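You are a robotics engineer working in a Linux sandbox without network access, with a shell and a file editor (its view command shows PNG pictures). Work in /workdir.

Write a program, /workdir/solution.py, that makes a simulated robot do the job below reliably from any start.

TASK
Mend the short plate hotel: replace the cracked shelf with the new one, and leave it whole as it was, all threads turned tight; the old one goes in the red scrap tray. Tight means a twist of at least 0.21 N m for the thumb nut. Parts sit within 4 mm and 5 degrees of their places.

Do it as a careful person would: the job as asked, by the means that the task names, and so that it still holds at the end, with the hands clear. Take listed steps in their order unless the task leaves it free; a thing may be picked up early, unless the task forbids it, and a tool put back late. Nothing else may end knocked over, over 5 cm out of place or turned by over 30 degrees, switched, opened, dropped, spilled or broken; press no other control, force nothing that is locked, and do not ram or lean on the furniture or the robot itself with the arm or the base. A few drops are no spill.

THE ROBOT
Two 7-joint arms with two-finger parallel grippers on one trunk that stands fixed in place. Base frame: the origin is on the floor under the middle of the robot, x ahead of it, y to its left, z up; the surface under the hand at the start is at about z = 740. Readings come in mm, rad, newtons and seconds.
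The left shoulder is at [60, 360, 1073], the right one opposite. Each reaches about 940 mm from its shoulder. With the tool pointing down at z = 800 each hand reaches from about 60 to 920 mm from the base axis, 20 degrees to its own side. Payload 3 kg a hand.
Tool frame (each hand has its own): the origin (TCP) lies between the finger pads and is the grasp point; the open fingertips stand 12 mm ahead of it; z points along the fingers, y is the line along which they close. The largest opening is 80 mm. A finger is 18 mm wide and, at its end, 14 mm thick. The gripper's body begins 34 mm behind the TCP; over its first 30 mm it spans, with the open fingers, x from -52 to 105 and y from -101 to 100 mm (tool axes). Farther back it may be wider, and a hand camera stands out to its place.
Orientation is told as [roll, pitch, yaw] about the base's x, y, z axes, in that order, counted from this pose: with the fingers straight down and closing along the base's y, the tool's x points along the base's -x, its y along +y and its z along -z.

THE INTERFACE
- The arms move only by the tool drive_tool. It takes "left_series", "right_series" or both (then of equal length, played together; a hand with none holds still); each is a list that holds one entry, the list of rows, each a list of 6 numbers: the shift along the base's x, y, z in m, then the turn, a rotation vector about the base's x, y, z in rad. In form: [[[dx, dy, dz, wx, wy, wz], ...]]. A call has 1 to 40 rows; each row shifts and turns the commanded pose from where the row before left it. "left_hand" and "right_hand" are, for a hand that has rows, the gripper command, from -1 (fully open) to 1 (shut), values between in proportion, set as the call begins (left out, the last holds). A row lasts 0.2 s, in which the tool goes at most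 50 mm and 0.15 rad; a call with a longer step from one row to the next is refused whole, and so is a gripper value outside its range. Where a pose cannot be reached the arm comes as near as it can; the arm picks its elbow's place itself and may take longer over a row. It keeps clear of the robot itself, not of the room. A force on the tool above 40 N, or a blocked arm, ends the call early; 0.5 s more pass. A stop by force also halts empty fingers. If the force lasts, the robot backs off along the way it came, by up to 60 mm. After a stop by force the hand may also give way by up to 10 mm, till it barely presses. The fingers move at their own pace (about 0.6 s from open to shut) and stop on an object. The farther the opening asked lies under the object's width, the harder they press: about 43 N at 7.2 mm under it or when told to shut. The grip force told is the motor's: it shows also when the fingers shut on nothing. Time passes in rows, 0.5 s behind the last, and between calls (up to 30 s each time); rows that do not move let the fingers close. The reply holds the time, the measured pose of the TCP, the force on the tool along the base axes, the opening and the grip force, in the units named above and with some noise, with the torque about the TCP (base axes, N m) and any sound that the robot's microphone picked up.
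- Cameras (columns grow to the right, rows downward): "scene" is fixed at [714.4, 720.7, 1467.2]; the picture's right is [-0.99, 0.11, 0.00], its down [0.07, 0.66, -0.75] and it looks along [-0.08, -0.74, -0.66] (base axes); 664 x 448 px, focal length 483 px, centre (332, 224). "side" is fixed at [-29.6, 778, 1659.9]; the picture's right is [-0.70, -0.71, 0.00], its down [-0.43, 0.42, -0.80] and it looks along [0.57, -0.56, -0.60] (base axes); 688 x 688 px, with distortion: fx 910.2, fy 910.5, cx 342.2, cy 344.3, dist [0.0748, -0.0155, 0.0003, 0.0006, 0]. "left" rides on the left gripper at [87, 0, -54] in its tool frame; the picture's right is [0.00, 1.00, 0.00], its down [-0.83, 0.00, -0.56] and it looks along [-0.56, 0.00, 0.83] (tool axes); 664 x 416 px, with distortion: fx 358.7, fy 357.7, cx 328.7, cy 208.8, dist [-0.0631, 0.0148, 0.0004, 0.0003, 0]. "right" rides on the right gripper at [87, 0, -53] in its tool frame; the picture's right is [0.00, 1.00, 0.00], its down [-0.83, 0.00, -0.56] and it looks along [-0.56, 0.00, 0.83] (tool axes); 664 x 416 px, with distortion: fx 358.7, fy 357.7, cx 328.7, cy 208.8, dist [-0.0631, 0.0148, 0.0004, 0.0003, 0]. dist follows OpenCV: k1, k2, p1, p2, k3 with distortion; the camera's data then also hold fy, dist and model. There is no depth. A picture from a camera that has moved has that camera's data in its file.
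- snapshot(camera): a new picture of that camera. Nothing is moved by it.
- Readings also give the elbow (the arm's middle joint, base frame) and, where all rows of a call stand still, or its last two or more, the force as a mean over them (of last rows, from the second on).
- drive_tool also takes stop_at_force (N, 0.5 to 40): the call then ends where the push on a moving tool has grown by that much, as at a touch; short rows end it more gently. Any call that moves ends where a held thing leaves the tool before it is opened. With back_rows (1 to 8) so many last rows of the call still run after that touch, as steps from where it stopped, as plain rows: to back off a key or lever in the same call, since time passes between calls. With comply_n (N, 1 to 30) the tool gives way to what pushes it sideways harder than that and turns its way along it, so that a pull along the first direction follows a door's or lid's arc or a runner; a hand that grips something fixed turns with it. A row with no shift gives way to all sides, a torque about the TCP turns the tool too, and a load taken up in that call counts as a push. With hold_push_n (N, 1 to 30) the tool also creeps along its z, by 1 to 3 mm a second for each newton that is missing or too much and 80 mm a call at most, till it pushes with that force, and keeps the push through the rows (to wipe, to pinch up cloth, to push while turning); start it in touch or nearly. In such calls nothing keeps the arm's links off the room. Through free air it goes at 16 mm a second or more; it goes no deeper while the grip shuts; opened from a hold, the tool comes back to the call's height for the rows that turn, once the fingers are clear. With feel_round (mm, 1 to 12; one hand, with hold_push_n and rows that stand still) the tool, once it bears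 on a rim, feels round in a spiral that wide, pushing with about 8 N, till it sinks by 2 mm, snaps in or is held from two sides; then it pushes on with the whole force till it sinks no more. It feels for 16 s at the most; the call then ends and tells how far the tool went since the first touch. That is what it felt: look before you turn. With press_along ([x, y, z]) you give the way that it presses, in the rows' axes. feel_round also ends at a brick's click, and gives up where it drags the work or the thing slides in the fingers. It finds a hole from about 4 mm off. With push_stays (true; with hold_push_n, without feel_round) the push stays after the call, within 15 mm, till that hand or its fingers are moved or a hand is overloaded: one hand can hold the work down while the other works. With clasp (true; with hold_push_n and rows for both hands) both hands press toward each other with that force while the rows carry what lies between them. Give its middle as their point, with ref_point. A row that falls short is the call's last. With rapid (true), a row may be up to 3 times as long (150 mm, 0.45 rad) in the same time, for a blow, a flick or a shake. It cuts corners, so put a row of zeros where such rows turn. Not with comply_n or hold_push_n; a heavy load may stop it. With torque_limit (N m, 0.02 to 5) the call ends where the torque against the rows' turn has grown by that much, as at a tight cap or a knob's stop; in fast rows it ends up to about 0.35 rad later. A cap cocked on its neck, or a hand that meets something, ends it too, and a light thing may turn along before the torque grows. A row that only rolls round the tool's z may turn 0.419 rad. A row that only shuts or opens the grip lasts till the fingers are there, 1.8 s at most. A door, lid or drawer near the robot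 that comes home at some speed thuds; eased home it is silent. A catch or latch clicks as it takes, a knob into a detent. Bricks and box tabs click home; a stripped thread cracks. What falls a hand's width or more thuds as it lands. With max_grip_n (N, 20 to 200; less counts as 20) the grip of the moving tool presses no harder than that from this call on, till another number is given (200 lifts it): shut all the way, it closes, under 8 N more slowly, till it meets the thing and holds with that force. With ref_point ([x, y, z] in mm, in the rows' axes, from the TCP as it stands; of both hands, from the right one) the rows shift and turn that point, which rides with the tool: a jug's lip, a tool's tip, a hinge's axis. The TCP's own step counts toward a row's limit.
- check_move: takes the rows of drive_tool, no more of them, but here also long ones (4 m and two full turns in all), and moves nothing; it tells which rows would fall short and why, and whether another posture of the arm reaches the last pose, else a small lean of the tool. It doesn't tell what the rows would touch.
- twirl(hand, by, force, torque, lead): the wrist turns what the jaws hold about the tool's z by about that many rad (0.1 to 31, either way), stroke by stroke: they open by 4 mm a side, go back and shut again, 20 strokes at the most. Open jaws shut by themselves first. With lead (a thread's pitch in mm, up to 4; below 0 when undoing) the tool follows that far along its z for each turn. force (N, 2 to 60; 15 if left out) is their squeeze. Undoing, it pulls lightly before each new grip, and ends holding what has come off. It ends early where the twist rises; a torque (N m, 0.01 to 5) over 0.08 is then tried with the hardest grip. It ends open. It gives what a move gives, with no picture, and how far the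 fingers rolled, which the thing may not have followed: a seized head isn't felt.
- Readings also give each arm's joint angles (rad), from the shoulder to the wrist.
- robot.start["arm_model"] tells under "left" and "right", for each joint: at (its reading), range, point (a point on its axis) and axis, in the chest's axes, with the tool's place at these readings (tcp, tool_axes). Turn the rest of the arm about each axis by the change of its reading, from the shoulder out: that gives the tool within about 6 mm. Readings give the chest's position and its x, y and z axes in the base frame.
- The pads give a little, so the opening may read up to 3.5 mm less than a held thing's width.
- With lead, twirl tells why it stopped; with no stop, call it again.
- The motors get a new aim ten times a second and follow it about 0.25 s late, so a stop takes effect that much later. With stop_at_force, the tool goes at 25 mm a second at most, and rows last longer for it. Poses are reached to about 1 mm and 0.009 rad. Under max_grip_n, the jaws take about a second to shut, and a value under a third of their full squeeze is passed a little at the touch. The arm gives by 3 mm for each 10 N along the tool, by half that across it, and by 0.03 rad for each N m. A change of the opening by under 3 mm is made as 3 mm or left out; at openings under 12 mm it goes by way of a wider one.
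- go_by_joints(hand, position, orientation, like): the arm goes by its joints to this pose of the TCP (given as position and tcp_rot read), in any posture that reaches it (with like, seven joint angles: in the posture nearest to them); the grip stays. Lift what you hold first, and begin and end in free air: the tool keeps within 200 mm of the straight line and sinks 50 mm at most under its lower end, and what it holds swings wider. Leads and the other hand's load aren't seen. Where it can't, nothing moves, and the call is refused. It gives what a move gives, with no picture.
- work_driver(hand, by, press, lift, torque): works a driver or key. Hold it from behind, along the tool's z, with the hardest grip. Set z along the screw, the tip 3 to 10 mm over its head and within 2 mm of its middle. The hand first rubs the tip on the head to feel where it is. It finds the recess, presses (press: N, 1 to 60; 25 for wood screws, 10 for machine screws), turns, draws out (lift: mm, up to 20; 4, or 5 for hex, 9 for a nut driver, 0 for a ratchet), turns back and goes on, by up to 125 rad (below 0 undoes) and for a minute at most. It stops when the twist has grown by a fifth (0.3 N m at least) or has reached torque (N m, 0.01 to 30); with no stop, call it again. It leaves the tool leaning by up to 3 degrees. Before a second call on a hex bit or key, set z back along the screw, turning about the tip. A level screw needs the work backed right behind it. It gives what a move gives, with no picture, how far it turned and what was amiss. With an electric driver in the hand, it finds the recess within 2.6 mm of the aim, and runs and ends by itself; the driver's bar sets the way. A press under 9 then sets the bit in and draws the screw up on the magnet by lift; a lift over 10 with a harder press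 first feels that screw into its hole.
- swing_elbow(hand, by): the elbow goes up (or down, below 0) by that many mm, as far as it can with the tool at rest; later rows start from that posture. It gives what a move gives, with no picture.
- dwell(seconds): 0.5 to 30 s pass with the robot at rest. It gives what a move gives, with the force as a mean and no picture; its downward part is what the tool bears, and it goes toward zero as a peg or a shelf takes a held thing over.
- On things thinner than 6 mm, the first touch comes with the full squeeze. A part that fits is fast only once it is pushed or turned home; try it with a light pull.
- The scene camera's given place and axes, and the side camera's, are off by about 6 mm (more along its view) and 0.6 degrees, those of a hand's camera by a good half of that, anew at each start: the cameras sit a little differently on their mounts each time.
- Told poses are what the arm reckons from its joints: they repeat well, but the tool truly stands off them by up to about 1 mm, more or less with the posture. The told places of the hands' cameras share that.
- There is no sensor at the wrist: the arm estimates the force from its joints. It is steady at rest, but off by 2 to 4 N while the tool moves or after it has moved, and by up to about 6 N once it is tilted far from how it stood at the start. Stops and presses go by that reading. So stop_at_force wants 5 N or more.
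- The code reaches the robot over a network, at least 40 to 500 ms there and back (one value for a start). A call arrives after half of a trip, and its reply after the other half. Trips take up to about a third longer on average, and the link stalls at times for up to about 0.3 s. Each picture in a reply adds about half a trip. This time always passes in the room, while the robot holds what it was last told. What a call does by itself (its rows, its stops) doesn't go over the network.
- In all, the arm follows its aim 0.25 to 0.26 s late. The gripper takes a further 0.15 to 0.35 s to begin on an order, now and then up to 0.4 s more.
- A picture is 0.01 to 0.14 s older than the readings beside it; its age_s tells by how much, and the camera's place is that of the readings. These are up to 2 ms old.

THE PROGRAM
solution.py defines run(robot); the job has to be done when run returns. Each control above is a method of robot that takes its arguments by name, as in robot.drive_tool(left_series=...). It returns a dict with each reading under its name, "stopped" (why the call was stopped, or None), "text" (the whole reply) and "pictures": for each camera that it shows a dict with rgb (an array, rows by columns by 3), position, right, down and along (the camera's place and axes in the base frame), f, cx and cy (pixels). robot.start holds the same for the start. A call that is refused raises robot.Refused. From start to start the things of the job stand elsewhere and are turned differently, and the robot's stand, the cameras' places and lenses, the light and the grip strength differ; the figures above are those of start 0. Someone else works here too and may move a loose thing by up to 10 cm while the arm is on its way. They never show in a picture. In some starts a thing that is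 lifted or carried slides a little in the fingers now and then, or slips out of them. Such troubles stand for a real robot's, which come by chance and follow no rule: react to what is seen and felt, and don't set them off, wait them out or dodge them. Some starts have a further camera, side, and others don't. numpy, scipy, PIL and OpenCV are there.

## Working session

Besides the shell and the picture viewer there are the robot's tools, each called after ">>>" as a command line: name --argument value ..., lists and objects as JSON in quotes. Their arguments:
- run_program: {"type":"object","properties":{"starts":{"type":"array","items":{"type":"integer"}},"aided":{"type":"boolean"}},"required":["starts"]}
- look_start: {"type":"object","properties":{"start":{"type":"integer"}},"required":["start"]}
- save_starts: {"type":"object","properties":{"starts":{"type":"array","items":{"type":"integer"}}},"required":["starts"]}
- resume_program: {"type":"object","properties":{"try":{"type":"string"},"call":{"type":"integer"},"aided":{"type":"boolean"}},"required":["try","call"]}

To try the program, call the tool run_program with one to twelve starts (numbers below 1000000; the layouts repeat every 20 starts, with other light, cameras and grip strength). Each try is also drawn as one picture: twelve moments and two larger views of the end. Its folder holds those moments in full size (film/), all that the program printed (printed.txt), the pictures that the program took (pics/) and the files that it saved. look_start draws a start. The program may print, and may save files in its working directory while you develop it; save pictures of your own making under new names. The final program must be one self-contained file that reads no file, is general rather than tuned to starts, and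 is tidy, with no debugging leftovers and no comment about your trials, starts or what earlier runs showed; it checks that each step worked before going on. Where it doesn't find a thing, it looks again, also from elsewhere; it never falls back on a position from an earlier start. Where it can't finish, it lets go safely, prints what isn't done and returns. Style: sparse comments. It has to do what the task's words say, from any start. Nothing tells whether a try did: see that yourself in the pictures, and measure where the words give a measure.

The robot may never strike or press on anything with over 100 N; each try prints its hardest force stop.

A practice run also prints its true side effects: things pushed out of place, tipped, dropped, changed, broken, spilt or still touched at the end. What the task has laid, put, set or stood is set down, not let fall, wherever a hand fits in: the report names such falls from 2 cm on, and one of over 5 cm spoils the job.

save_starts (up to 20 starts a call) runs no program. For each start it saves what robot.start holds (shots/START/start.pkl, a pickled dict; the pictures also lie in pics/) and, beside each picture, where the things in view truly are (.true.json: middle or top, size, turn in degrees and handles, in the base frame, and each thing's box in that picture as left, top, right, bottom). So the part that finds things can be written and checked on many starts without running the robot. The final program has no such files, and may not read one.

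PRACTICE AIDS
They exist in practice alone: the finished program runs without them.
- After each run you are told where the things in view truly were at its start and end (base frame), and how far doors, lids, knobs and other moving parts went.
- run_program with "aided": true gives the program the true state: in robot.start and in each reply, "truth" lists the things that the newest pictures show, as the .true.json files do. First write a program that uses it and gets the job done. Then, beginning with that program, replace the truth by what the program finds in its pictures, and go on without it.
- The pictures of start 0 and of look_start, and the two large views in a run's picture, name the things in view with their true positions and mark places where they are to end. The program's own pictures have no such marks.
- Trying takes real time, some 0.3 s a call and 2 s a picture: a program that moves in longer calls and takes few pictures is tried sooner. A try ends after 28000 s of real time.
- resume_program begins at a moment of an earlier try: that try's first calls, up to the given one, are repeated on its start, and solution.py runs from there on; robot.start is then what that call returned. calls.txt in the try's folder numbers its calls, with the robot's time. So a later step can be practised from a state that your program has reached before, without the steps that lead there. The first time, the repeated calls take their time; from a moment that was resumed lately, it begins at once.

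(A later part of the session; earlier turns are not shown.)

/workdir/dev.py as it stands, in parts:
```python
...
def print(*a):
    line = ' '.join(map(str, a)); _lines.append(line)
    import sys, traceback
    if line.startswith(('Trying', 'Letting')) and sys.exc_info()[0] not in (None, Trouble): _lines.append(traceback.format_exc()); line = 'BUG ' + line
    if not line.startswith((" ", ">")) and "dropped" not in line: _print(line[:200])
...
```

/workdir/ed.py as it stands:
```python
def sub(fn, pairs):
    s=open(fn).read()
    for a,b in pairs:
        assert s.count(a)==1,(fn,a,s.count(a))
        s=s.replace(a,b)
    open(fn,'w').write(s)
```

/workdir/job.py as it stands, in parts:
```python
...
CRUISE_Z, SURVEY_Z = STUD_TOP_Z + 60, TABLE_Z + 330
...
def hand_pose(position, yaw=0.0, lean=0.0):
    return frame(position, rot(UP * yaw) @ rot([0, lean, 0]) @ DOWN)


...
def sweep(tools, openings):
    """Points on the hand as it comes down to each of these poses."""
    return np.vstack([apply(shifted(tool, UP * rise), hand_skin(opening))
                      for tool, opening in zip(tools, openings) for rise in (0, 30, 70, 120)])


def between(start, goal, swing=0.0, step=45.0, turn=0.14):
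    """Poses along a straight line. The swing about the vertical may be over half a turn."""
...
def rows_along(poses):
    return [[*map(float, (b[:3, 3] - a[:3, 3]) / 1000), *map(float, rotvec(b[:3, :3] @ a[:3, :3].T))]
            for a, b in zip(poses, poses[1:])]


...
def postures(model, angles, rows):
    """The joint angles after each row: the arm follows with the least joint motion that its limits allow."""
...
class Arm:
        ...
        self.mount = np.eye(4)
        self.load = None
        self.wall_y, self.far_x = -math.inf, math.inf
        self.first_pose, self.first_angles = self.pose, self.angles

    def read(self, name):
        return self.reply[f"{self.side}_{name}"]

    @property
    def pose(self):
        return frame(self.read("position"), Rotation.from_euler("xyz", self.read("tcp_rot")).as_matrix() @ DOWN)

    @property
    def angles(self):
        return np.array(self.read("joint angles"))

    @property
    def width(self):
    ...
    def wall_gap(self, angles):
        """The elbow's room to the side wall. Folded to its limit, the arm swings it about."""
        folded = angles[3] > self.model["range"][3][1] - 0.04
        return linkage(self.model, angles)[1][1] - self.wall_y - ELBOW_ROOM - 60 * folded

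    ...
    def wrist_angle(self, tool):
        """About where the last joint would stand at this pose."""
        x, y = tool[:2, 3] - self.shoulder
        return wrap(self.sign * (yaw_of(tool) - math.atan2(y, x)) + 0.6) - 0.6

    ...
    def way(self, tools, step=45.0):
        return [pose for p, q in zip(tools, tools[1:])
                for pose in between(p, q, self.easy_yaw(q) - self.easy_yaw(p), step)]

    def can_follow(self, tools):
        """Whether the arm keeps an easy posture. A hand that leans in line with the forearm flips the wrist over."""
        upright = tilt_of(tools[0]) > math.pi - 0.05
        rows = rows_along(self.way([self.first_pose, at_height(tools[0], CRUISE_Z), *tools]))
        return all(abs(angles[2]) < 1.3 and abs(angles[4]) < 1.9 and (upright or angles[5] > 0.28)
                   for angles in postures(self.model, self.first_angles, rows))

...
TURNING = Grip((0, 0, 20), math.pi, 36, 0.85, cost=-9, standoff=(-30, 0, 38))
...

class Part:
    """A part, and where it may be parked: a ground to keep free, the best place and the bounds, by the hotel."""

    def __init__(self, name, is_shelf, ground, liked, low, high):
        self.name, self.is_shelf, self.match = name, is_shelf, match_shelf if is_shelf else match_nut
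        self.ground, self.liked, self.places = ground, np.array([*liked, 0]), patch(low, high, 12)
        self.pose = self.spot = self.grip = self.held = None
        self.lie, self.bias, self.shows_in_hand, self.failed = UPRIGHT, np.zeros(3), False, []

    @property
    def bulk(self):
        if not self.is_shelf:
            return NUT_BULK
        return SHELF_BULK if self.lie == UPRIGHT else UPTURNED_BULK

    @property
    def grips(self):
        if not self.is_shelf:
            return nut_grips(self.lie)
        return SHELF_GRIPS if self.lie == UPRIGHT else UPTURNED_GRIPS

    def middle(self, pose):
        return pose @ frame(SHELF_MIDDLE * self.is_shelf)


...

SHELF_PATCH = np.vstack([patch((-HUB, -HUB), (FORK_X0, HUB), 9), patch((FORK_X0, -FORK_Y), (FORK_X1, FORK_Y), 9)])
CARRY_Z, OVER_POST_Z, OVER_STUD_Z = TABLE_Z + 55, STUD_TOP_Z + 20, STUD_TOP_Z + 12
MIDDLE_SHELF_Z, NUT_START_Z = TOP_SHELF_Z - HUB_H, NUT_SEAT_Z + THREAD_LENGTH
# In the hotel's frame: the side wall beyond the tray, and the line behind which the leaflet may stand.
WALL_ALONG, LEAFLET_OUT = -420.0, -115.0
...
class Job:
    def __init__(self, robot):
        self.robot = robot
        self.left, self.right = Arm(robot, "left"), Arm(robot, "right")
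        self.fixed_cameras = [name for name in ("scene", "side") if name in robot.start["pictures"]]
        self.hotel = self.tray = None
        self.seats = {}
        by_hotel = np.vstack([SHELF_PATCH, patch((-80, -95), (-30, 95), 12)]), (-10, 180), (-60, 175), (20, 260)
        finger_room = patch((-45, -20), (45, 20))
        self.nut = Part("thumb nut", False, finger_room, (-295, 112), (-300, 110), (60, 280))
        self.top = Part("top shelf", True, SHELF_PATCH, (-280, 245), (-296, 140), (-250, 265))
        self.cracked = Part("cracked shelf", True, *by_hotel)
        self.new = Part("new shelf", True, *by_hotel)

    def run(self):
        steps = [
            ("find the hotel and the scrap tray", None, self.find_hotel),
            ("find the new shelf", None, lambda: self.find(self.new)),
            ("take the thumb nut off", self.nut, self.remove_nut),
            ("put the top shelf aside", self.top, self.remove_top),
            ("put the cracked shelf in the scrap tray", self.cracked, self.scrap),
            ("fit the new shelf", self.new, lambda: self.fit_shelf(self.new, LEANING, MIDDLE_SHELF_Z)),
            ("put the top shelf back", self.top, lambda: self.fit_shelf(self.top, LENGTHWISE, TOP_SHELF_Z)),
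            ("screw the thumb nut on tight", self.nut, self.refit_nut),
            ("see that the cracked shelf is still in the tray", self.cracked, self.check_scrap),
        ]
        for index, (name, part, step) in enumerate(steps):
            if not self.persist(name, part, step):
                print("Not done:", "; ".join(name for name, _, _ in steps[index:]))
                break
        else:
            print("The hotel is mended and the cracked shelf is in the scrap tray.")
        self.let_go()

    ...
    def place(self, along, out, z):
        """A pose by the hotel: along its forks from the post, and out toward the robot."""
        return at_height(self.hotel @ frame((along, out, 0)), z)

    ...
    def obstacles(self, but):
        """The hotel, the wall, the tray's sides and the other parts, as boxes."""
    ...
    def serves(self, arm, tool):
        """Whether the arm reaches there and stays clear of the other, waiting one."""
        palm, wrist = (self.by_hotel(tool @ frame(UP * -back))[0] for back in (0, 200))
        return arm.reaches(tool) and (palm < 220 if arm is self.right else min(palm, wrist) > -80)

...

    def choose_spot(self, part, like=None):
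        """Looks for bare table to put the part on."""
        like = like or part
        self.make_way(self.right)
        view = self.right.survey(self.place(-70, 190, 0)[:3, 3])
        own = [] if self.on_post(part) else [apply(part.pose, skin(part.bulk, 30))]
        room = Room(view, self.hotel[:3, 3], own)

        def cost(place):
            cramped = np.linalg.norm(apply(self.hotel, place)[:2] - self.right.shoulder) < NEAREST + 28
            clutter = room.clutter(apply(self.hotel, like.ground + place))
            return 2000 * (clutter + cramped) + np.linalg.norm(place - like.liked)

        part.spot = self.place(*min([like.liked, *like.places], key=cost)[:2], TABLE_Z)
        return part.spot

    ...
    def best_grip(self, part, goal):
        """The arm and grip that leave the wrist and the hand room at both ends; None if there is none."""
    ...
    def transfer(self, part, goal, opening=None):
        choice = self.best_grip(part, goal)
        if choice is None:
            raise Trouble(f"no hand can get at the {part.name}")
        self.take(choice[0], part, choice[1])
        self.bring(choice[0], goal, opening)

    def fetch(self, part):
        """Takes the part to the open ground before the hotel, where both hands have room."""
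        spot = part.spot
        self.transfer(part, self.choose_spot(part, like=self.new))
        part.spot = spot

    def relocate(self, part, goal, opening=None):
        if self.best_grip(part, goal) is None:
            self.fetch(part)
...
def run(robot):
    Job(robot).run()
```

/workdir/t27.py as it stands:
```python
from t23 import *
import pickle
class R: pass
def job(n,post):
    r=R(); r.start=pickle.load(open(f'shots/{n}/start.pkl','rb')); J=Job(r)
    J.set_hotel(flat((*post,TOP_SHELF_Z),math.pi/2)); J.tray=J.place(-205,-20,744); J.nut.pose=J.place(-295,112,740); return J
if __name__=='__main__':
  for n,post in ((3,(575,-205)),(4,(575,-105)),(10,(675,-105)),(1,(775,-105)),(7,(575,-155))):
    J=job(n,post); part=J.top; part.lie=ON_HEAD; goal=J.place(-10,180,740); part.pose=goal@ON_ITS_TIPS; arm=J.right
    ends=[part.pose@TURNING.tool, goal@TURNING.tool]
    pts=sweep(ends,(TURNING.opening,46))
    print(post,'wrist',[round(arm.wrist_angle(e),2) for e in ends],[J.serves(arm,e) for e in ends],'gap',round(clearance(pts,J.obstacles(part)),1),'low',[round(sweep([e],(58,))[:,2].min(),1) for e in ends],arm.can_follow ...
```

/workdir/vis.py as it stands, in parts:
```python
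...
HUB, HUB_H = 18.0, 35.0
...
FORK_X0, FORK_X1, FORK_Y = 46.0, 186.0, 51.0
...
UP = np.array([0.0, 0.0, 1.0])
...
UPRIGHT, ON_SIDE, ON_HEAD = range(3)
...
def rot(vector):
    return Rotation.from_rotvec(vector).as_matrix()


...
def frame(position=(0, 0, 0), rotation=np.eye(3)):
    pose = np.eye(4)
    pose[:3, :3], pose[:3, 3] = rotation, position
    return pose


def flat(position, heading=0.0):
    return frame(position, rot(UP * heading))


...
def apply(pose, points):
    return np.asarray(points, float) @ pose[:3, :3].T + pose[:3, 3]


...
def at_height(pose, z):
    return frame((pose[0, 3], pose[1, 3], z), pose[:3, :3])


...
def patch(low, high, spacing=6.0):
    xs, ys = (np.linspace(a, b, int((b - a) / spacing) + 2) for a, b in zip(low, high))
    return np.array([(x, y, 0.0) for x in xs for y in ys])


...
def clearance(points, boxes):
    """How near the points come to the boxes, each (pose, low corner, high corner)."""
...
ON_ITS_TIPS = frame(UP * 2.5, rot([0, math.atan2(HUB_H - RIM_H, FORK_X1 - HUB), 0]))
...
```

```bash
cd /workdir && cat > t28.py <<'E'
from t27 import *
for n,post in ((3,(575,-205)),(4,(575,-105)),(10,(675,-105)),(1,(775,-105))):
    J=job(n,post); arm=J.right
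    for off in (0.35,0.55,0.75):
        tips=J.place(-10,180,742)@flat((0,0,0),off)
        key=[arm.first_pose,at_height(tips@TURNING.tool,CRUISE_Z),at_height(tips@TURNING.tool,815)]
        poses=arm.way(key)
        more=[tips@hand_pose(UP*211,math.pi,l) for l in (0.85,-1.1)]+[tips@hand_pose(rot([0,t,0])@UP*186,math.pi,l) for t,l in np.linspace((0.3,-1.1),(1.45,0),8)]
        k=len(poses)
        for m in more: poses+=between(poses[-1],m)[1:]
        Q=np.array(list(postures(arm.model,arm.first_angles,rows_along(poses))))[k-2:]
        print(post,off,'wrist',round(arm.wrist_angle(key[2]),2),'min',Q.min(0),'max',Q.max(0),'wall',round(min(arm.wall_gap(q) for q in Q)))
E
python3 t28.py
```

```text
(575, -205) 0.35 wrist 1.63 min [-1.6 -0.9  0.1  2.5 -0.3  0.2  0.4] max [0.  0.2 2.6 2.8 1.1 1.2 2.1] wall 156
(575, -205) 0.55 wrist 1.43 min [-1.8 -0.9  0.1  2.6 -0.3  0.1  0.4] max [0.  0.3 2.8 2.8 0.9 1.3 2.1] wall 157
(575, -205) 0.75 wrist 1.23 min [-1.6 -0.9  0.1  2.5 -0.3  0.1  0.4] max [0.  0.3 2.8 2.9 1.3 1.4 2.1] wall 159
(575, -105) 0.35 wrist 1.85 min [-1.4 -1.   0.2  2.2 -0.1  0.5  0.4] max [0.2 0.3 2.5 2.7 1.3 1.2 2.1] wall 70
(575, -105) 0.55 wrist 1.65 min [-1.5 -0.9  0.2  2.4 -0.4  0.3  0.5] max [0.2 0.3 2.6 2.7 1.1 1.1 2.1] wall 73
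(575, -105) 0.75 wrist 1.45 min [-1.6 -0.9  0.2  2.4 -0.5  0.2  0.5] max [0.2 0.4 2.8 2.7 0.9 1.3 2.1] wall 77
(675, -105) 0.35 wrist 1.73 min [ 0.1 -0.  -2.3  2.2 -0.4  0.5  0.6] max [2.9 0.8 0.3 2.4 1.1 1.1 2.1] wall 77
(675, -105) 0.55 wrist 1.53 min [ 0.1 -0.  -2.5  2.2 -0.6  0.5  0.6] max [2.9 0.9 0.3 2.5 0.9 1.2 2.1] wall 79
(675, -105) 0.75 wrist 1.33 min [-1.8 -0.8  0.1  2.1 -0.8  0.3  0.6] max [0.4 0.5 2.8 2.4 0.8 1.3 2.1] wall 82
(775, -105) 0.35 wrist 1.65 min [ 0.1  0.2 -1.1  1.8 -0.5  0.5  0.7] max [1.7 0.9 0.1 2.1 1.  1.2 2.1] wall 79
(775, -105) 0.55 wrist 1.45 min [ 0.1  0.2 -1.2  1.8 -0.7  0.5  0.7] max [1.8 0.8 0.1 2.1 0.8 1.3 2.1] wall 81
(775, -105) 0.75 wrist 1.25 min [ 0.1  0.2 -1.4  1.7 -0.9  0.4  0.7] max [2.  0.8 0.1 2.2 0.7 1.4 2.1] wall 85
```

```bash
cd /workdir && sed -i 's/@flat((0,0,0),off)/@flat((0,0,0),off)@flat((186,0,0),math.pi)/; s/for off in (0.35,0.55,0.75)/for off in (0.3,0.5,0.7)/' t28.py && python3 t28.py
```

```text
(575, -205) 0.3 wrist -1.01 min [ 0.3 -0.3 -0.2  2.2 -0.9 -0.  -2.6] max [ 0.7  0.6  0.8  2.8  1.6  1.5 -0.2] wall 156
(575, -205) 0.5 wrist -1.17 min [ 0.3 -0.4 -0.4  2.4 -1.   0.  -2.7] max [ 0.8  0.5  0.8  2.8  1.4  1.4 -0.2] wall 129
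(575, -205) 0.7 wrist -1.34 min [ 0.3 -0.5 -0.7  2.5 -1.1  0.1 -3. ] max [ 1.   0.4  0.9  2.9  1.4  1.2 -0.2] wall 94
(575, -105) 0.3 wrist -0.89 min [ 0.2 -0.1 -0.2  1.8 -0.8 -0.  -2.6] max [ 0.9  0.7  0.7  2.7  1.8  1.7 -0.2] wall 99
(575, -105) 0.5 wrist -1.04 min [ 0.3 -0.1 -0.1  2.  -0.9 -0.  -2.6] max [ 0.8  0.7  0.8  2.7  1.6  1.6 -0.2] wall 96
(575, -105) 0.7 wrist -1.21 min [ 0.4 -0.2 -0.1  2.2 -1.   0.  -2.6] max [ 0.8  0.6  0.8  2.7  1.4  1.4 -0.2] wall 80
(675, -105) 0.3 wrist -1.03 min [-0.5  0.2 -0.   1.7 -0.9  0.2 -2.4] max [ 0.7  0.8  1.1  2.5  1.4  1.7 -0.4] wall 32
(675, -105) 0.5 wrist -1.2 min [-0.1  0.1 -0.   1.9 -1.   0.2 -2.5] max [ 0.7  0.7  0.7  2.4  1.3  1.6 -0.4] wall 78
(675, -105) 0.7 wrist -1.38 min [ 0.1 -0.  -0.   2.1 -1.1  0.2 -2.5] max [ 0.6  0.6  0.6  2.4  1.2  1.4 -0.4] wall 95
(775, -105) 0.3 wrist -1.15 min [-0.7  0.4  0.3  1.4 -0.9  0.4 -1.8] max [ 0.7  1.   1.3  2.2  0.4  1.7 -0.6] wall -70
(775, -105) 0.5 wrist -1.33 min [-0.6  0.3  0.2  1.7 -1.   0.4 -2.1] max [ 0.6  0.8  1.2  2.1  0.7  1.5 -0.5] wall -26
(775, -105) 0.7 wrist -1.52 min [-0.4  0.2  0.2  1.9 -1.1  0.4 -2.3] max [ 0.6  0.7  0.9  2.2  0.8  1.4 -0.5] wall 27
```

```bash
cd /workdir && python3 - <<'E'
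from ed import sub
s=open('job.py').read()
a=s.index('class Part:'); b=s.index('    @property\n    def bulk')
s=s[:a]+'''class Parking:
    """Where a part may be put, in the hotel's frame: the ground to keep free, the best place and the bounds."""

    def __init__(self, ground, liked, low, high):
        self.ground, self.liked, self.places = ground, np.array([*liked, 0]), patch(low, high, 12)


SHELF_PATCH = np.vstack([patch((-HUB, -HUB), (FORK_X0, HUB), 9), patch((FORK_X0, -FORK_Y), (FORK_X1, FORK_Y), 9)])
BEFORE_TURNING = flat((0, 0, 0), 0.55) @ flat((FORK_X1, 0, 0), math.pi)
BY_TRAY = Parking(patch((-45, -20), (45, 20)), (-295, 112), (-300, 110), (60, 280))
BY_WALL = Parking(SHELF_PATCH, (-280, 245), (-296, 140), (-250, 265))
BY_HOTEL = Parking(np.vstack([SHELF_PATCH, patch((-80, -95), (-30, 95), 12)]), (-10, 180), (-60, 175), (20, 260))
FOR_TURNING = Parking(apply(BEFORE_TURNING, patch((-70, -60), (205, 60), 9)), (-30, 165), (-110, 160), (10, 185))


class Part:
    def __init__(self, name, parking, is_shelf=True):
        self.name, self.parking, self.is_shelf = name, parking, is_shelf
        self.match = match_shelf if is_shelf else match_nut
        self.pose = self.spot = self.grip = self.held = None
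        self.lie, self.bias, self.shows_in_hand, self.failed = UPRIGHT, np.zeros(3), False, []

'''+s[b:]
a=s.index('        by_hotel = np.vstack([SHELF_PATCH'); b=s.index('\n    def run(self)')
s=s[:a]+'''        self.nut, self.top = Part("thumb nut", BY_TRAY, is_shelf=False), Part("top shelf", BY_WALL)
        self.cracked, self.new = Part("cracked shelf", BY_HOTEL), Part("new shelf", BY_HOTEL)
'''+s[b:]
s=s.replace('''the job

SHELF_PATCH = np.vstack([patch((-HUB, -HUB), (FORK_X0, HUB), 9), patch((FORK_X0, -FORK_Y), (FORK_X1, FORK_Y), 9)])
''','the job\n\n')
open('job.py','w').write(s)
sub('job.py',[
('''    def choose_spot(self, part, like=None):''','''    def choose_spot(self, part, parking=None):'''),
("        like = like or part\n","        parking = parking or part.parking\n"),
("like.ground + place","parking.ground + place"),
("place - like.liked","place - parking.liked"),
("[like.liked, *like.places]","[parking.liked, *parking.places]"),
('''        spot = part.spot
        self.transfer(part, self.choose_spot(part, like=self.new))
''','''        spot = part.spot
        if part.is_shelf and part.lie != UPRIGHT:
            self.transfer(part, self.choose_spot(part, FOR_TURNING) @ BEFORE_TURNING)
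        else:
            self.transfer(part, self.choose_spot(part, BY_HOTEL))
'''),
])
E
cat > t29.py <<'E'
from t27 import *
for n,post in ((3,(575,-205)),(4,(575,-105)),(10,(675,-105)),(1,(775,-105)),(7,(575,-155)),(2,(625,-105))):
  for along in (-30,-100):
    J=job(n,post); part=J.top; part.lie=ON_HEAD; goal=J.place(along,165,740)@BEFORE_TURNING; part.pose=goal@ON_ITS_TIPS; arm=J.right
    ends=[part.pose@TURNING.tool, goal@TURNING.tool]
    pts=sweep(ends,(TURNING.opening,46))
    ok=J.best_grip(part,goal)[1] is TURNING
    res=[]
    for h in (-0.3,0.3,0.9,2,3,-2):
        part.pose=J.place(-10,190,740)@flat((84,0,0),h)@frame((-84,0,0))@ON_ITS_TIPS; c=J.best_grip(part,goal); res.append(c and c[0].side[0]+('T' if c[1] is TURNING else ''))
    print(post,along,[bool(J.serves(arm,e)) for e in ends],'gap',round(clearance(pts,J.obstacles(part)),1),arm.can_follow(ends),ok,res)
E
python3 t29.py
```

```text
(575, -205) -30 [True, True] gap 122.9 True True ['l', 'rT', 'l', 'r', 'rT', 'rT']
(575, -205) -100 [True, True] gap 122.9 True True ['l', 'rT', 'l', 'l', 'rT', 'rT']
(575, -105) -30 [True, True] gap 122.9 True True [None, 'rT', 'r', 'r', 'rT', 'rT']
(575, -105) -100 [True, True] gap 122.9 True True [None, 'rT', 'r', 'r', 'rT', 'rT']
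(675, -105) -30 [True, True] gap 122.9 True True ['r', 'rT', 'r', 'r', 'rT', 'rT']
(675, -105) -100 [True, True] gap 122.9 True True ['r', 'rT', 'l', 'r', 'rT', 'rT']
(775, -105) -30 [True, True] gap 122.9 True True ['r', 'rT', 'r', 'r', 'rT', 'rT']
(775, -105) -100 [True, True] gap 122.9 True True ['r', 'rT', 'r', 'r', 'rT', 'rT']
(575, -155) -30 [True, True] gap 122.9 True True ['l', 'rT', 'r', 'r', 'rT', 'rT']
(575, -155) -100 [True, True] gap 122.9 True True ['l', 'rT', 'l', 'r', 'rT', 'rT']
(625, -105) -30 [True, True] gap 122.9 True True ['r', 'rT', 'r', 'r', 'rT', 'rT']
(625, -105) -100 [True, True] gap 122.9 True True ['l', 'rT', 'r', 'r', 'rT', 'rT']
```

```bash
cd /workdir && ls && wc -l vis.py job.py dev.py dev0.py exp7.py && cat build.sh && cat exp7.py dev0.py
```

```text
base.py
build.sh
ctx.sh
dev.py
dev0.py
dims.py
ed.py
exp1.py
exp2.py
exp3.py
exp4.py
exp5.py
exp6.py
exp7.py
geo.py
job.py
jq.py
kin.py
lint.py
mont.py
old
pics
runs
shots
solution.py
start0
summ.sh
t1.py
t10.py
t11.py
t12.py
t13.py
t14.py
t15.py
t16.py
t17.py
t18.py
t19.py
t2.py
t20.py
t21.py
t22.py
t23.py
t24.py
t25.py
t26.py
t27.py
t28.py
t29.py
t3.py
t4.py
t5.py
t6.py
t7.py
t8.py
t9.py
tv.py
v
vis.py
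  557 vis.py
 1010 job.py
   77 dev.py
    8 dev0.py
   42 exp7.py
 1694 total
cat vis.py job.py $1 > solution.py; python3 -c "import solution"

_arm_drive = Arm.drive
_plan = {}
def _drop(self, rows, opening=None, may_stop=False, **options):
    part = self.load
    if part and _plan.get('part') is part and 'stop_at_force' not in options and part.pose[2, 3] > STUD_TOP_Z + 10:
        J = _plan['J']; pose = self.pose
        for i, row in enumerate(rows):
            here = pose @ part.held
            d = np.linalg.norm(J.by_hotel(here))
            if (d >= _plan['d']) == _plan['out']:
                _plan.pop('part')
                if i > 1: _arm_drive(self, rows[:i - 1])
                self.load = None
                _arm_drive(self, (rows[max(i - 1, 0):] + [STILL] * 3)[:3] if _plan['moving'] else [STILL] * 3, opening=44, may_stop=True)
                part.pose = self.pose @ part.held
                _arm_drive(self, [STILL] * 3, may_stop=True)
                raise Trouble(f"DROP at {J.by_hotel(part.pose).round()}")
            pose = frame(pose[:3, 3] + np.array(row[:3]) * 1000, rot(row[3:]) @ pose[:3, :3])
    return _arm_drive(self, rows, opening, may_stop, **options)
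Arm.drive = _drop

@logged
def run(robot):
    J = Job(robot)
    rng = np.random.default_rng(int(robot.start['right_position'][0] * 10))
    J.persist('hotel', None, J.find_hotel); J.persist('new', None, lambda: J.find(J.new))
    J.persist('nut', J.nut, J.remove_nut)
    def arm_drop(part, out):
        _plan.update(J=J, part=part, out=out, d=rng.uniform(0, 45) * (rng.random() < 0.75) + 3 * (not out), moving=rng.random() < 0.6)
    def off_post(part, grip):
        if J.on_post(part): J.unstack(part, grip)
        J.park(part)
    for part, grip, z, n in ((J.top, LENGTHWISE, TOP_SHELF_Z, 2), (J.cracked, LEANING, MIDDLE_SHELF_Z, 2)):
        for i in range(n):
            arm_drop(part, True)
            if not J.persist('off', part, lambda: off_post(part, grip), 5): return J.let_go()
            arm_drop(part, False)
            if not J.persist('on', part, lambda: J.fit_shelf(part, grip, z), 5): return J.let_go()
        _plan.clear()
        if not J.persist('off', part, lambda: off_post(part, grip), 5): return J.let_go()
    print('ALL OK'); J.let_go()
def logged(f):
    def run(robot):
        try: f(_Robot(robot))
        except Exception:
            import traceback; _lines.append(traceback.format_exc()[-400:])
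        finally:
            import json; json.dump(_J, open('joints.json', 'w')); open('log.txt', 'w').write('\n'.join(_lines) + '\n')
    return run
```

```bash
cd /workdir && cat job.py | head -520
```

```text
# ---------------------------------------------------------------- arms

DOWN = np.diag([-1.0, 1.0, -1.0])
SHOULDER_X, SHOULDER_Y, NEAREST, FARTHEST, ELBOW_ROOM = 60.0, 360.0, 290.0, 810.0, 114.0
CRUISE_Z, SURVEY_Z = STUD_TOP_Z + 60, TABLE_Z + 330
STILL = [0.0] * 6
HAND_SKIN = skin([((-32, -101, -115), (32, 101, -34)), ((-52, -17, -90), (92, 17, -35)),
                  ((92, -17, -80), (106, 17, -47)), ((-52, -90, -220), (52, 90, -115))], 13)


class Trouble(Exception):
    """A step didn't work; it may work after another look."""


def hand_pose(position, yaw=0.0, lean=0.0):
    return frame(position, rot(UP * yaw) @ rot([0, lean, 0]) @ DOWN)


def yaw_of(tool):
    return math.atan2(-tool[0, 1], tool[1, 1])


def finger_boxes(opening):
    steps = [(10.5, 0.5, 15, -14, 12), (11, 6, 24, -22, -6), (12, 10, 36, -36, -16)]
    return [((-x, min(inner, outer), back), (x, max(inner, outer), front))
            for x, *sides, back, front in steps for sign in (-1, 1)
            for inner, outer in [sign * (opening / 2 + np.array(sides))]]


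@functools.cache
def hand_skin(opening):
    return np.vstack([HAND_SKIN, skin(finger_boxes(opening), 7)])


def sweep(tools, openings):
    """Points on the hand as it comes down to each of these poses."""
    return np.vstack([apply(shifted(tool, UP * rise), hand_skin(opening))
                      for tool, opening in zip(tools, openings) for rise in (0, 30, 70, 120)])


def between(start, goal, swing=0.0, step=45.0, turn=0.14):
    """Poses along a straight line. The swing about the vertical may be over half a turn."""
    shift = goal[:3, 3] - start[:3, 3]
    rest = rotvec(goal[:3, :3] @ start[:3, :3].T @ rot(-UP * swing))
    count = int(max(np.linalg.norm(shift) / step, (abs(swing) + np.linalg.norm(rest)) / turn)) + 1
    return [frame(start[:3, 3] + shift * t, rot(rest * t) @ rot(UP * swing * t) @ start[:3, :3])
            for t in np.linspace(0, 1, count + 1)]


def rows_along(poses):
    return [[*map(float, (b[:3, 3] - a[:3, 3]) / 1000), *map(float, rotvec(b[:3, :3] @ a[:3, :3].T))]
            for a, b in zip(poses, poses[1:])]


def linkage(model, angles):
    """How the tool moves with each joint, and where the elbow is in the chest's axes."""
    pose, points, axes = np.eye(4), [], []
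    for point, axis, turn in zip(np.array(model["point"]), np.array(model["axis"]), angles - model["at"]):
        points.append(apply(pose, point))
        axes.append(pose[:3, :3] @ axis)
        pose = pose @ frame(point, rot(axis * turn)) @ frame(-point)
    return np.hstack([np.cross(axes, apply(pose, model["tcp"]) - points) / 1000, axes]).T, points[3]


def postures(model, angles, rows):
    """The joint angles after each row: the arm follows with the least joint motion that its limits allow."""
    low, high = np.transpose(model["range"])
    for row in rows:
        for _ in range(2):
            slope = linkage(model, angles)[0]
            for _ in range(2):
                moved = angles + slope.T @ np.linalg.solve(slope @ slope.T + 1e-5 * np.eye(6), row) / 2
                slope = slope * ((low < moved) & (moved < high))
            angles = np.clip(moved, low, high)
        yield angles


class Arm:
    def __init__(self, robot, side):
        self.robot, self.side, self.model = robot, side, robot.start["arm_model"][side]
        self.sign = 1 if side == "left" else -1
        self.shoulder = np.array([SHOULDER_X, self.sign * SHOULDER_Y])
        self.reply = robot.start
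        self.mount = np.eye(4)
        self.load = None
        self.wall_y, self.far_x = -math.inf, math.inf
        self.first_pose, self.first_angles = self.pose, self.angles

    def read(self, name):
        return self.reply[f"{self.side}_{name}"]

    @property
    def pose(self):
        return frame(self.read("position"), Rotation.from_euler("xyz", self.read("tcp_rot")).as_matrix() @ DOWN)

    @property
    def angles(self):
        return np.array(self.read("joint angles"))

    @property
    def width(self):
        return self.read("grip_width")

    def call(self, control, **arguments):
        self.reply = getattr(self.robot, control)(**arguments)
        stopped, part = self.reply["stopped"] or "", self.load
        if part:
            part.pose = self.pose @ part.held
            if "left the tool" in stopped or self.width < part.grip.width - 8:
                self.load = None
                raise Trouble(f"the {part.name} slipped out of the fingers")
        return stopped

    def drive(self, rows, opening=None, may_stop=False, **options):
        """Plays the rows. Returns whether a stop that was allowed for ended them."""
        if opening is not None:
            options[f"{self.side}_hand"] = 1 - opening / 40
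        for first in range(0, len(rows), 40):
            stopped = self.call("drive_tool", **{f"{self.side}_series": [rows[first:first + 40]]}, **options)
            if stopped and (may_stop or "stop_at_force" in options):
                return True
            if stopped:
                raise Trouble(f"the {self.side} arm was stopped")
        return False

    def wall_gap(self, angles):
        """The elbow's room to the side wall. Folded to its limit, the arm swings it about."""
        folded = angles[3] > self.model["range"][3][1] - 0.04
        return linkage(self.model, angles)[1][1] - self.wall_y - ELBOW_ROOM - 60 * folded

    def rows_clear_of_wall(self, rows):
        """How many of the rows the arm can follow before its elbow nears the wall."""
        least = min(self.wall_gap(self.angles) - 2, 0)
        for count, angles in enumerate(postures(self.model, self.angles, rows)):
            if self.wall_gap(angles) < least:
                return count
        return len(rows)

    def off_wall(self, pose):
        """The nearest pose at which the hand can turn freely."""
        return shifted(pose, (0, max(self.wall_y + 118 - pose[1, 3], 0), 0))

    def go_by_joints(self, position, orientation, like):
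        if self.call("go_by_joints", hand=self.side, position=position, orientation=orientation, like=like):
            raise Trouble(f"the {self.side} arm was stopped")

    def tuck_elbow(self):
        """With the tool in place, turns the first joint a little toward zero, where the elbow stays by the shoulder."""
        angles = self.angles
        for _ in range(8):
            free = np.linalg.svd(linkage(self.model, angles)[0])[2][-1]
            angles -= 0.05 * free * np.sign(free[0] * angles[0])
        self.go_by_joints(self.read("position"), self.read("tcp_rot"), angles.tolist())

    def straighten(self):
        """The elbow drifts move by move. It is brought back where the upper arm stands upright and has room."""
        if not self.load and (abs(self.angles[2] - self.angles[0]) > 0.6 or abs(self.angles[4]) > 1.7):
            home = [SHOULDER_X + 500, self.sign * (SHOULDER_Y - 100), SURVEY_Z]
            self.glide(hand_pose(home))
            self.go_by_joints(home, [0.0, 0.0, 0.0], [0.2, -0.1, 0.0, 2.2, 0.0, 1.1, 0.2])

    def move(self, goal, swing=0.0, step=45.0, **options):
        rows = rows_along(between(self.pose, goal, swing, step))
        for _ in range(12):
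            count = self.rows_clear_of_wall(rows)
            if count == 0 or count < len(rows) and abs(self.angles[0]) > 0.3:
                self.tuck_elbow()
            elif self.drive(rows[:count] + [STILL], **options):
                return True
            elif count < len(rows):
                rows = rows[count:]
            elif distance(self.pose, goal) < 12:
                return False
            else:
                break
        raise Trouble(f"the {self.side} arm fell short")

    def shift(self, offset, **options):
        return self.move(shifted(self.pose, offset), **options)

    def settle(self, goal, within=0.7):
        for _ in range(4):
            error = difference(self.pose, goal)
            if np.linalg.norm(error[:3]) < within and np.linalg.norm(error[3:]) < 0.009 * within:
                break
            self.move(goal, step=15.0)

    def wrist_angle(self, tool):
        """About where the last joint would stand at this pose."""
        x, y = tool[:2, 3] - self.shoulder
        return wrap(self.sign * (yaw_of(tool) - math.atan2(y, x)) + 0.6) - 0.6

    def easy_yaw(self, tool):
        x, y = tool[:2, 3] - self.shoulder
        return math.atan2(y, x) + self.sign * self.wrist_angle(tool)

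    def reaches(self, tool):
        palm, wrist = np.linalg.norm(apply(tool, [(0, 0, -100), (0, 0, -207)])[:, :2] - self.shoulder, axis=1)
        return palm < FARTHEST and wrist > NEAREST

    def way(self, tools, step=45.0):
        return [pose for p, q in zip(tools, tools[1:])
                for pose in between(p, q, self.easy_yaw(q) - self.easy_yaw(p), step)]

    def can_follow(self, tools):
        """Whether the arm keeps an easy posture. A hand that leans in line with the forearm flips the wrist over."""
        upright = tilt_of(tools[0]) > math.pi - 0.05
        rows = rows_along(self.way([self.first_pose, at_height(tools[0], CRUISE_Z), *tools]))
        return all(abs(angles[2]) < 1.3 and abs(angles[4]) < 1.9 and (upright or angles[5] > 0.28)
                   for angles in postures(self.model, self.first_angles, rows))

    def glide(self, goal, **options):
        """Moves to the goal, turning the way that the wrist has room for."""
        rough = self.sign * (self.angles @ (-1, 0, -1, 0, 1, 0, 1))
        self.move(goal, self.easy_yaw(goal) - rough - wrap(yaw_of(self.pose) - rough), **options)

    def rise(self):
        if self.pose[2, 3] < CRUISE_Z - 5:
            self.move(at_height(self.pose, CRUISE_Z))
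        if distance(self.pose, self.off_wall(self.pose)) > 5:
            self.move(self.off_wall(self.pose))

    def travel(self, goal, opening=None):
        """Goes to the goal, above the hotel's height unless the goal is close by."""
        if np.linalg.norm((goal - self.pose)[:2, 3]) > 15 or np.linalg.norm(difference(self.pose, goal)[3:]) > 0.15:
            above = at_height(goal, max(goal[2, 3], CRUISE_Z))
            self.rise()
            self.straighten()
            self.glide(self.off_wall(above), opening=opening)
            if distance(self.pose, above) > 12:
                self.move(above)
        if distance(self.pose, goal) > 4 or opening is not None and abs(self.width - opening) > 3:
            self.move(goal, opening=opening)

    def grip(self, opening):
        """A jolt may halt the fingers, so the order is given twice."""
        for rows in (1, 2):
            self.drive([STILL] * rows, opening=opening, may_stop=True)

    def release(self, opening):
        self.load = None
        self.grip(opening)

    def look(self):
        boxes = [(self.pose, *box) for box in finger_boxes(self.width)]
        return View(self.robot.snapshot(camera=self.side)["pictures"][self.side], self.mount, boxes)

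    def survey(self, point, z=SURVEY_Z):
        """A view from high up with the point of the table well inside it. Near the robot the hand leans back."""
        way = np.array([min(point[0] - 90, self.far_x - 65), point[1]]) - self.shoulder
        way *= min(720 / np.linalg.norm(way), 1)
        short = max(math.sqrt(max(400 ** 2 - way[1] ** 2, 200 ** 2)) - way[0], 0)
        tool = hand_pose((*(self.shoulder + way + (short, 0)), z), lean=min(short / 250, 0.7))
        self.travel(self.off_wall(tool), opening=80)
        return self.look()

    def twirl(self, by, **options):
        """Returns why it stopped, if it did, and how far the fingers rolled."""
        stopped = self.call("twirl", hand=self.side, by=by, lead=math.copysign(PITCH, by), **options)
        return stopped, abs(self.reply.get("fingers rolled", 0.0))


# ---------------------------------------------------------------- parts and grips

class Grip:
    """The tool's pose on a part, where it comes from, how wide the fingers open, and how little it is liked."""

    def __init__(self, position, yaw, width, lean=0.0, play=22.0, cost=0.0, back=0.0, standoff=(0, 0, 45)):
        self.yaw, self.lean, self.width, self.opening = yaw, lean, width, width + play
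        self.tool = hand_pose(position, yaw, lean) @ frame(UP * -back)
        self.standoff = shifted(self.tool, standoff)
        self.cost = cost + (play < 20) + back / 2


def grips(holds, leans, cost, backs=(0,)):
    return [Grip(position, yaw, width, lean, play, extra + cost(yaw, lean), back)
            for position, yaws, width, extra in holds
            for yaw, lean, play, back in itertools.product(yaws, leans, (22, 10), backs)]


ALONG, ACROSS, ALL_ROUND = (-math.pi / 2, math.pi / 2), (math.pi, 0.0), np.arange(0, math.tau, math.pi / 12)
FULL_LEAN, TIPPING_YAW, HOOKING_YAW = 0.75, math.pi + 0.6, 1.2
NUT_GRIP = Grip((0, 0, 15), ALONG[0], 31, play=27)
LENGTHWISE = Grip((0, 0, 30), ALONG[0], 36)
# Leaning back, the hand clears the post, which stands far out of the lower shelves.
LEANING = Grip((0, 0, 22), math.pi, 36, FULL_LEAN, 34, standoff=(-30, 0, 38))
SHELF_GRIPS = grips([((0, 0, 30), ALONG, 36, 0), ((0, 0, 25), ACROSS, 36, 1), ((25, 0, 16), ACROSS, 36, 2.2),
                     ((95, 37.5, 14.5), ACROSS, 27, 5), ((95, -37.5, 14.5), ACROSS, 27, 5)],
                    (0, 0.35, -0.3, 0.6), lambda yaw, lean: 4 * abs(lean) + 0.5 * (yaw == 0))
TURNING = Grip((0, 0, 20), math.pi, 36, 0.85, cost=-9, standoff=(-30, 0, 38))
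UPTURNED_GRIPS = [TURNING] + grips([((0, 0, 26), ACROSS, 36, 0), ((25, 0, 28), ACROSS, 36, 1),
                                    ((95, 37.5, 33), ACROSS, 27, 5), ((95, -37.5, 33), ACROSS, 27, 5)],
                                   (0, 0.35, -0.2), lambda yaw, lean: 4 * abs(lean))


def tips_over(lie, yaw, lean):
    """Whether leaning the hand fully back from this grip turns the nut a quarter on toward upright."""
    return lean < -0.3 if lie == ON_HEAD else lie == ON_SIDE and yaw == math.pi and lean <= 0


def nut_grips(lie):
    holds = [((0, 0, 17), ALL_ROUND, 31, 0)]
    if lie == ON_SIDE:
        holds = [((0, 0, 18), ACROSS, 31, 0), ((-2, 0, 19), ALONG, 19, 1)]
    return grips(holds, (0, -0.2, -0.4, -0.6, 0.4, FULL_LEAN),
                 lambda yaw, lean: abs(lean) + 3 * (not tips_over(lie, yaw, lean)), backs=(0, 8.5))


NEAR, IN_HAND = np.array([5, 5, 4, 0.015, 0.015, 0.05]), np.array([2.5, 2.5, 2.5, 0.03, 0.03, 0.03])


class Parking:
    """Where a part may be put, in the hotel's frame: the ground to keep free, the best place and the bounds."""

    def __init__(self, ground, liked, low, high):
        self.ground, self.liked, self.places = ground, np.array([*liked, 0]), patch(low, high, 12)


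SHELF_PATCH = np.vstack([patch((-HUB, -HUB), (FORK_X0, HUB), 9), patch((FORK_X0, -FORK_Y), (FORK_X1, FORK_Y), 9)])
BEFORE_TURNING = flat((0, 0, 0), 0.55) @ flat((FORK_X1, 0, 0), math.pi)
BY_TRAY = Parking(patch((-45, -20), (45, 20)), (-295, 112), (-300, 110), (60, 280))
BY_WALL = Parking(SHELF_PATCH, (-280, 245), (-296, 140), (-250, 265))
BY_HOTEL = Parking(np.vstack([SHELF_PATCH, patch((-80, -95), (-30, 95), 12)]), (-10, 180), (-60, 175), (20, 260))
FOR_TURNING = Parking(apply(BEFORE_TURNING, patch((-70, -60), (205, 60), 9)), (-30, 165), (-110, 160), (10, 185))


class Part:
    def __init__(self, name, parking, is_shelf=True):
        self.name, self.parking, self.is_shelf = name, parking, is_shelf
        self.match = match_shelf if is_shelf else match_nut
        self.pose = self.spot = self.grip = self.held = None
        self.lie, self.bias, self.shows_in_hand, self.failed = UPRIGHT, np.zeros(3), False, []

    @property
    def bulk(self):
        if not self.is_shelf:
            return NUT_BULK
        return SHELF_BULK if self.lie == UPRIGHT else UPTURNED_BULK

    @property
    def grips(self):
        if not self.is_shelf:
            return nut_grips(self.lie)
        return SHELF_GRIPS if self.lie == UPRIGHT else UPTURNED_GRIPS

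    def middle(self, pose):
        return pose @ frame(SHELF_MIDDLE * self.is_shelf)


# ---------------------------------------------------------------- the job

CARRY_Z, OVER_POST_Z, OVER_STUD_Z = TABLE_Z + 55, STUD_TOP_Z + 20, STUD_TOP_Z + 12
MIDDLE_SHELF_Z, NUT_START_Z = TOP_SHELF_Z - HUB_H, NUT_SEAT_Z + THREAD_LENGTH
# In the hotel's frame: the side wall beyond the tray, and the line behind which the leaflet may stand.
WALL_ALONG, LEAFLET_OUT = -420.0, -115.0
BASE_PLATE = (-35, -53, 0), (167, 53, 10)
# N m: what is asked for, with room for the error of the arm's reading.
TIGHT = 0.21 + 0.09


class Job:
    def __init__(self, robot):
        self.robot = robot
        self.left, self.right = Arm(robot, "left"), Arm(robot, "right")
        self.fixed_cameras = [name for name in ("scene", "side") if name in robot.start["pictures"]]
        self.hotel = self.tray = None
        self.seats = {}
        self.nut, self.top = Part("thumb nut", BY_TRAY, is_shelf=False), Part("top shelf", BY_WALL)
        self.cracked, self.new = Part("cracked shelf", BY_HOTEL), Part("new shelf", BY_HOTEL)

    def run(self):
        steps = [
            ("find the hotel and the scrap tray", None, self.find_hotel),
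            ("find the new shelf", None, lambda: self.find(self.new)),
            ("take the thumb nut off", self.nut, self.remove_nut),
            ("put the top shelf aside", self.top, self.remove_top),
            ("put the cracked shelf in the scrap tray", self.cracked, self.scrap),
            ("fit the new shelf", self.new, lambda: self.fit_shelf(self.new, LEANING, MIDDLE_SHELF_Z)),
            ("put the top shelf back", self.top, lambda: self.fit_shelf(self.top, LENGTHWISE, TOP_SHELF_Z)),
            ("screw the thumb nut on tight", self.nut, self.refit_nut),
            ("see that the cracked shelf is still in the tray", self.cracked, self.check_scrap),
        ]
        for index, (name, part, step) in enumerate(steps):
            if not self.persist(name, part, step):
                print("Not done:", "; ".join(name for name, _, _ in steps[index:]))
                break
        else:
            print("The hotel is mended and the cracked shelf is in the scrap tray.")
        self.let_go()

    def persist(self, name, part, step, tries=8):
        """Whatever ends a step early, it is tried again with empty hands and after another look."""
        for attempt in range(tries):
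            try:
                if attempt:
                    self.let_go()
                if attempt and part:
                    self.find(part)
                step()
                return True
            except Exception as trouble:
                print(f"Trying to {name}: {trouble}.")
        return False

    def let_go(self):
        """Sets down whatever is held, at its spot or else where it is, and takes both hands up."""
        def park(arm):
            if arm.load:
                arm.shift(UP * 8, stop_at_force=20)
                arm.grip(0)
                self.bring(arm, arm.load.spot)

        def open_up(arm):
            if arm.load:
                arm.move(at_height(arm.pose, TABLE_Z + 14), stop_at_force=6)
                arm.release(arm.load.grip.opening)
            elif arm.width < 40 and arm.pose[2, 3] < CRUISE_Z - 30:
                arm.grip(46)

        for arm, action in itertools.product((self.left, self.right), (park, open_up, Arm.rise)):
            try:
                action(arm)
            except Exception as trouble:
                print(f"Letting go: {trouble}.")

    # ------------------------------------------------------------ places

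    def place(self, along, out, z):
        """A pose by the hotel: along its forks from the post, and out toward the robot."""
        return at_height(self.hotel @ frame((along, out, 0)), z)

    def by_hotel(self, pose):
        return apply(inverse(self.hotel), pose[:3, 3])[:2]

    def on_post(self, part):
        return (part.pose is not None and np.linalg.norm(self.by_hotel(part.pose)) < 8
                and part.pose[2, 3] > CARRY_Z and part.lie == UPRIGHT)

    def over_hotel(self, part):
        """Whether the part was last seen where it could have fallen onto the hotel."""
        return part.pose is not None and part.pose[2, 3] > CARRY_Z + 8 and abs(self.by_hotel(part.pose)[1]) < 120

    def is_parked(self, part):
        if part.spot is None or part.lie != UPRIGHT or tilt_of(part.pose) > 0.01:
            return False
        turn = 0 if part is self.nut else wrap(heading_of(part.pose) - heading_of(part.spot))
        return distance(part.pose, part.spot) < 15 and abs(turn) < 0.15

    def is_scrapped(self):
        corners = apply(inverse(self.tray) @ self.cracked.pose, SHELF_PATCH)
        return self.cracked.lie == UPRIGHT and (np.abs(corners).max(0) < (*np.divide(TRAY_SIZE, 2), 10)).all()

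    def obstacles(self, but):
        """The hotel, the wall, the tray's sides and the other parts, as boxes."""
        table = self.place(0, 0, TABLE_Z)
        half = np.divide(TRAY_SIZE, 2)
        boxes = [(table, *BASE_PLATE),
                 (table, (-HOLE_X, -HOLE_Y, 0), (HOLE_X, HOLE_Y, STUD_TOP_Z - TABLE_Z)),
                 (table, (2 * WALL_ALONG, -999, 0), (WALL_ALONG, 999, 999))]
        boxes += [(table, low, np.add(high, UP * (MIDDLE_SHELF_Z - HUB_H - TABLE_Z))) for low, high in SHELF_BULK]
        for turn, (x, y) in zip(np.arange(4) * math.pi / 2, (half, half[::-1]) * 2):
            boxes.append((self.tray @ flat((0, 0, -TRAY_FLOOR), turn), (x - 4, -y, 0), (x, y, TRAY_H)))
        return boxes + [(part.pose, *box) for part in (self.nut, self.top, self.cracked, self.new)
                        if part is not but and part.pose is not None for box in part.bulk]

    def serves(self, arm, tool):
        """Whether the arm reaches there and stays clear of the other, waiting one."""
        palm, wrist = (self.by_hotel(tool @ frame(UP * -back))[0] for back in (0, 200))
        return arm.reaches(tool) and (palm < 220 if arm is self.right else min(palm, wrist) > -80)

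    def make_way(self, arm):
        """Takes the other arm out of this one's way."""
        other, spot = (self.left, (560, 130)) if arm is self.right else (self.right, (-230, 20))
        waiting = self.place(*spot, SURVEY_Z) @ hand_pose((0, 0, 0), ALONG[0])
        if distance(other.pose, waiting) > 20:
            other.travel(waiting)

    def choose_spot(self, part, parking=None):
        """Looks for bare table to put the part on."""
        parking = parking or part.parking
        self.make_way(self.right)
        view = self.right.survey(self.place(-70, 190, 0)[:3, 3])
        own = [] if self.on_post(part) else [apply(part.pose, skin(part.bulk, 30))]
        room = Room(view, self.hotel[:3, 3], own)

        def cost(place):
            cramped = np.linalg.norm(apply(self.hotel, place)[:2] - self.right.shoulder) < NEAREST + 28
            clutter = room.clutter(apply(self.hotel, parking.ground + place))
            return 2000 * (clutter + cramped) + np.linalg.norm(place - parking.liked)

        part.spot = self.place(*min([parking.liked, *parking.places], key=cost)[:2], TABLE_Z)
        return part.spot

    # ------------------------------------------------------------ looking

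    def fixed_views(self):
        return [View(self.robot.snapshot(camera=name)["pictures"][name]) for name in self.fixed_cameras]

    def search_hotel(self):
        def views():
            yield self.right.look()
            yield from self.fixed_views()
            yield self.left.look()
            for point in ((700, -150), (520, -150), (700, -350)):
                yield self.right.survey(point)

        for view in views():
            pose, share = find_hotel(view)
            if share > 0.42:
                return pose
        raise Trouble("the hotel is not to be seen")

    def set_hotel(self, pose):
        self.hotel = levelled(pose, TOP_SHELF_Z)
        for arm in (self.left, self.right):
            arm.wall_y, arm.far_x = pose[1, 3] + WALL_ALONG, pose[0, 3] - LEAFLET_OUT
        for part, z in ((self.nut, NUT_SEAT_Z), (self.top, TOP_SHELF_Z), (self.cracked, MIDDLE_SHELF_Z)):
            part.pose = at_height(self.hotel, z)
```

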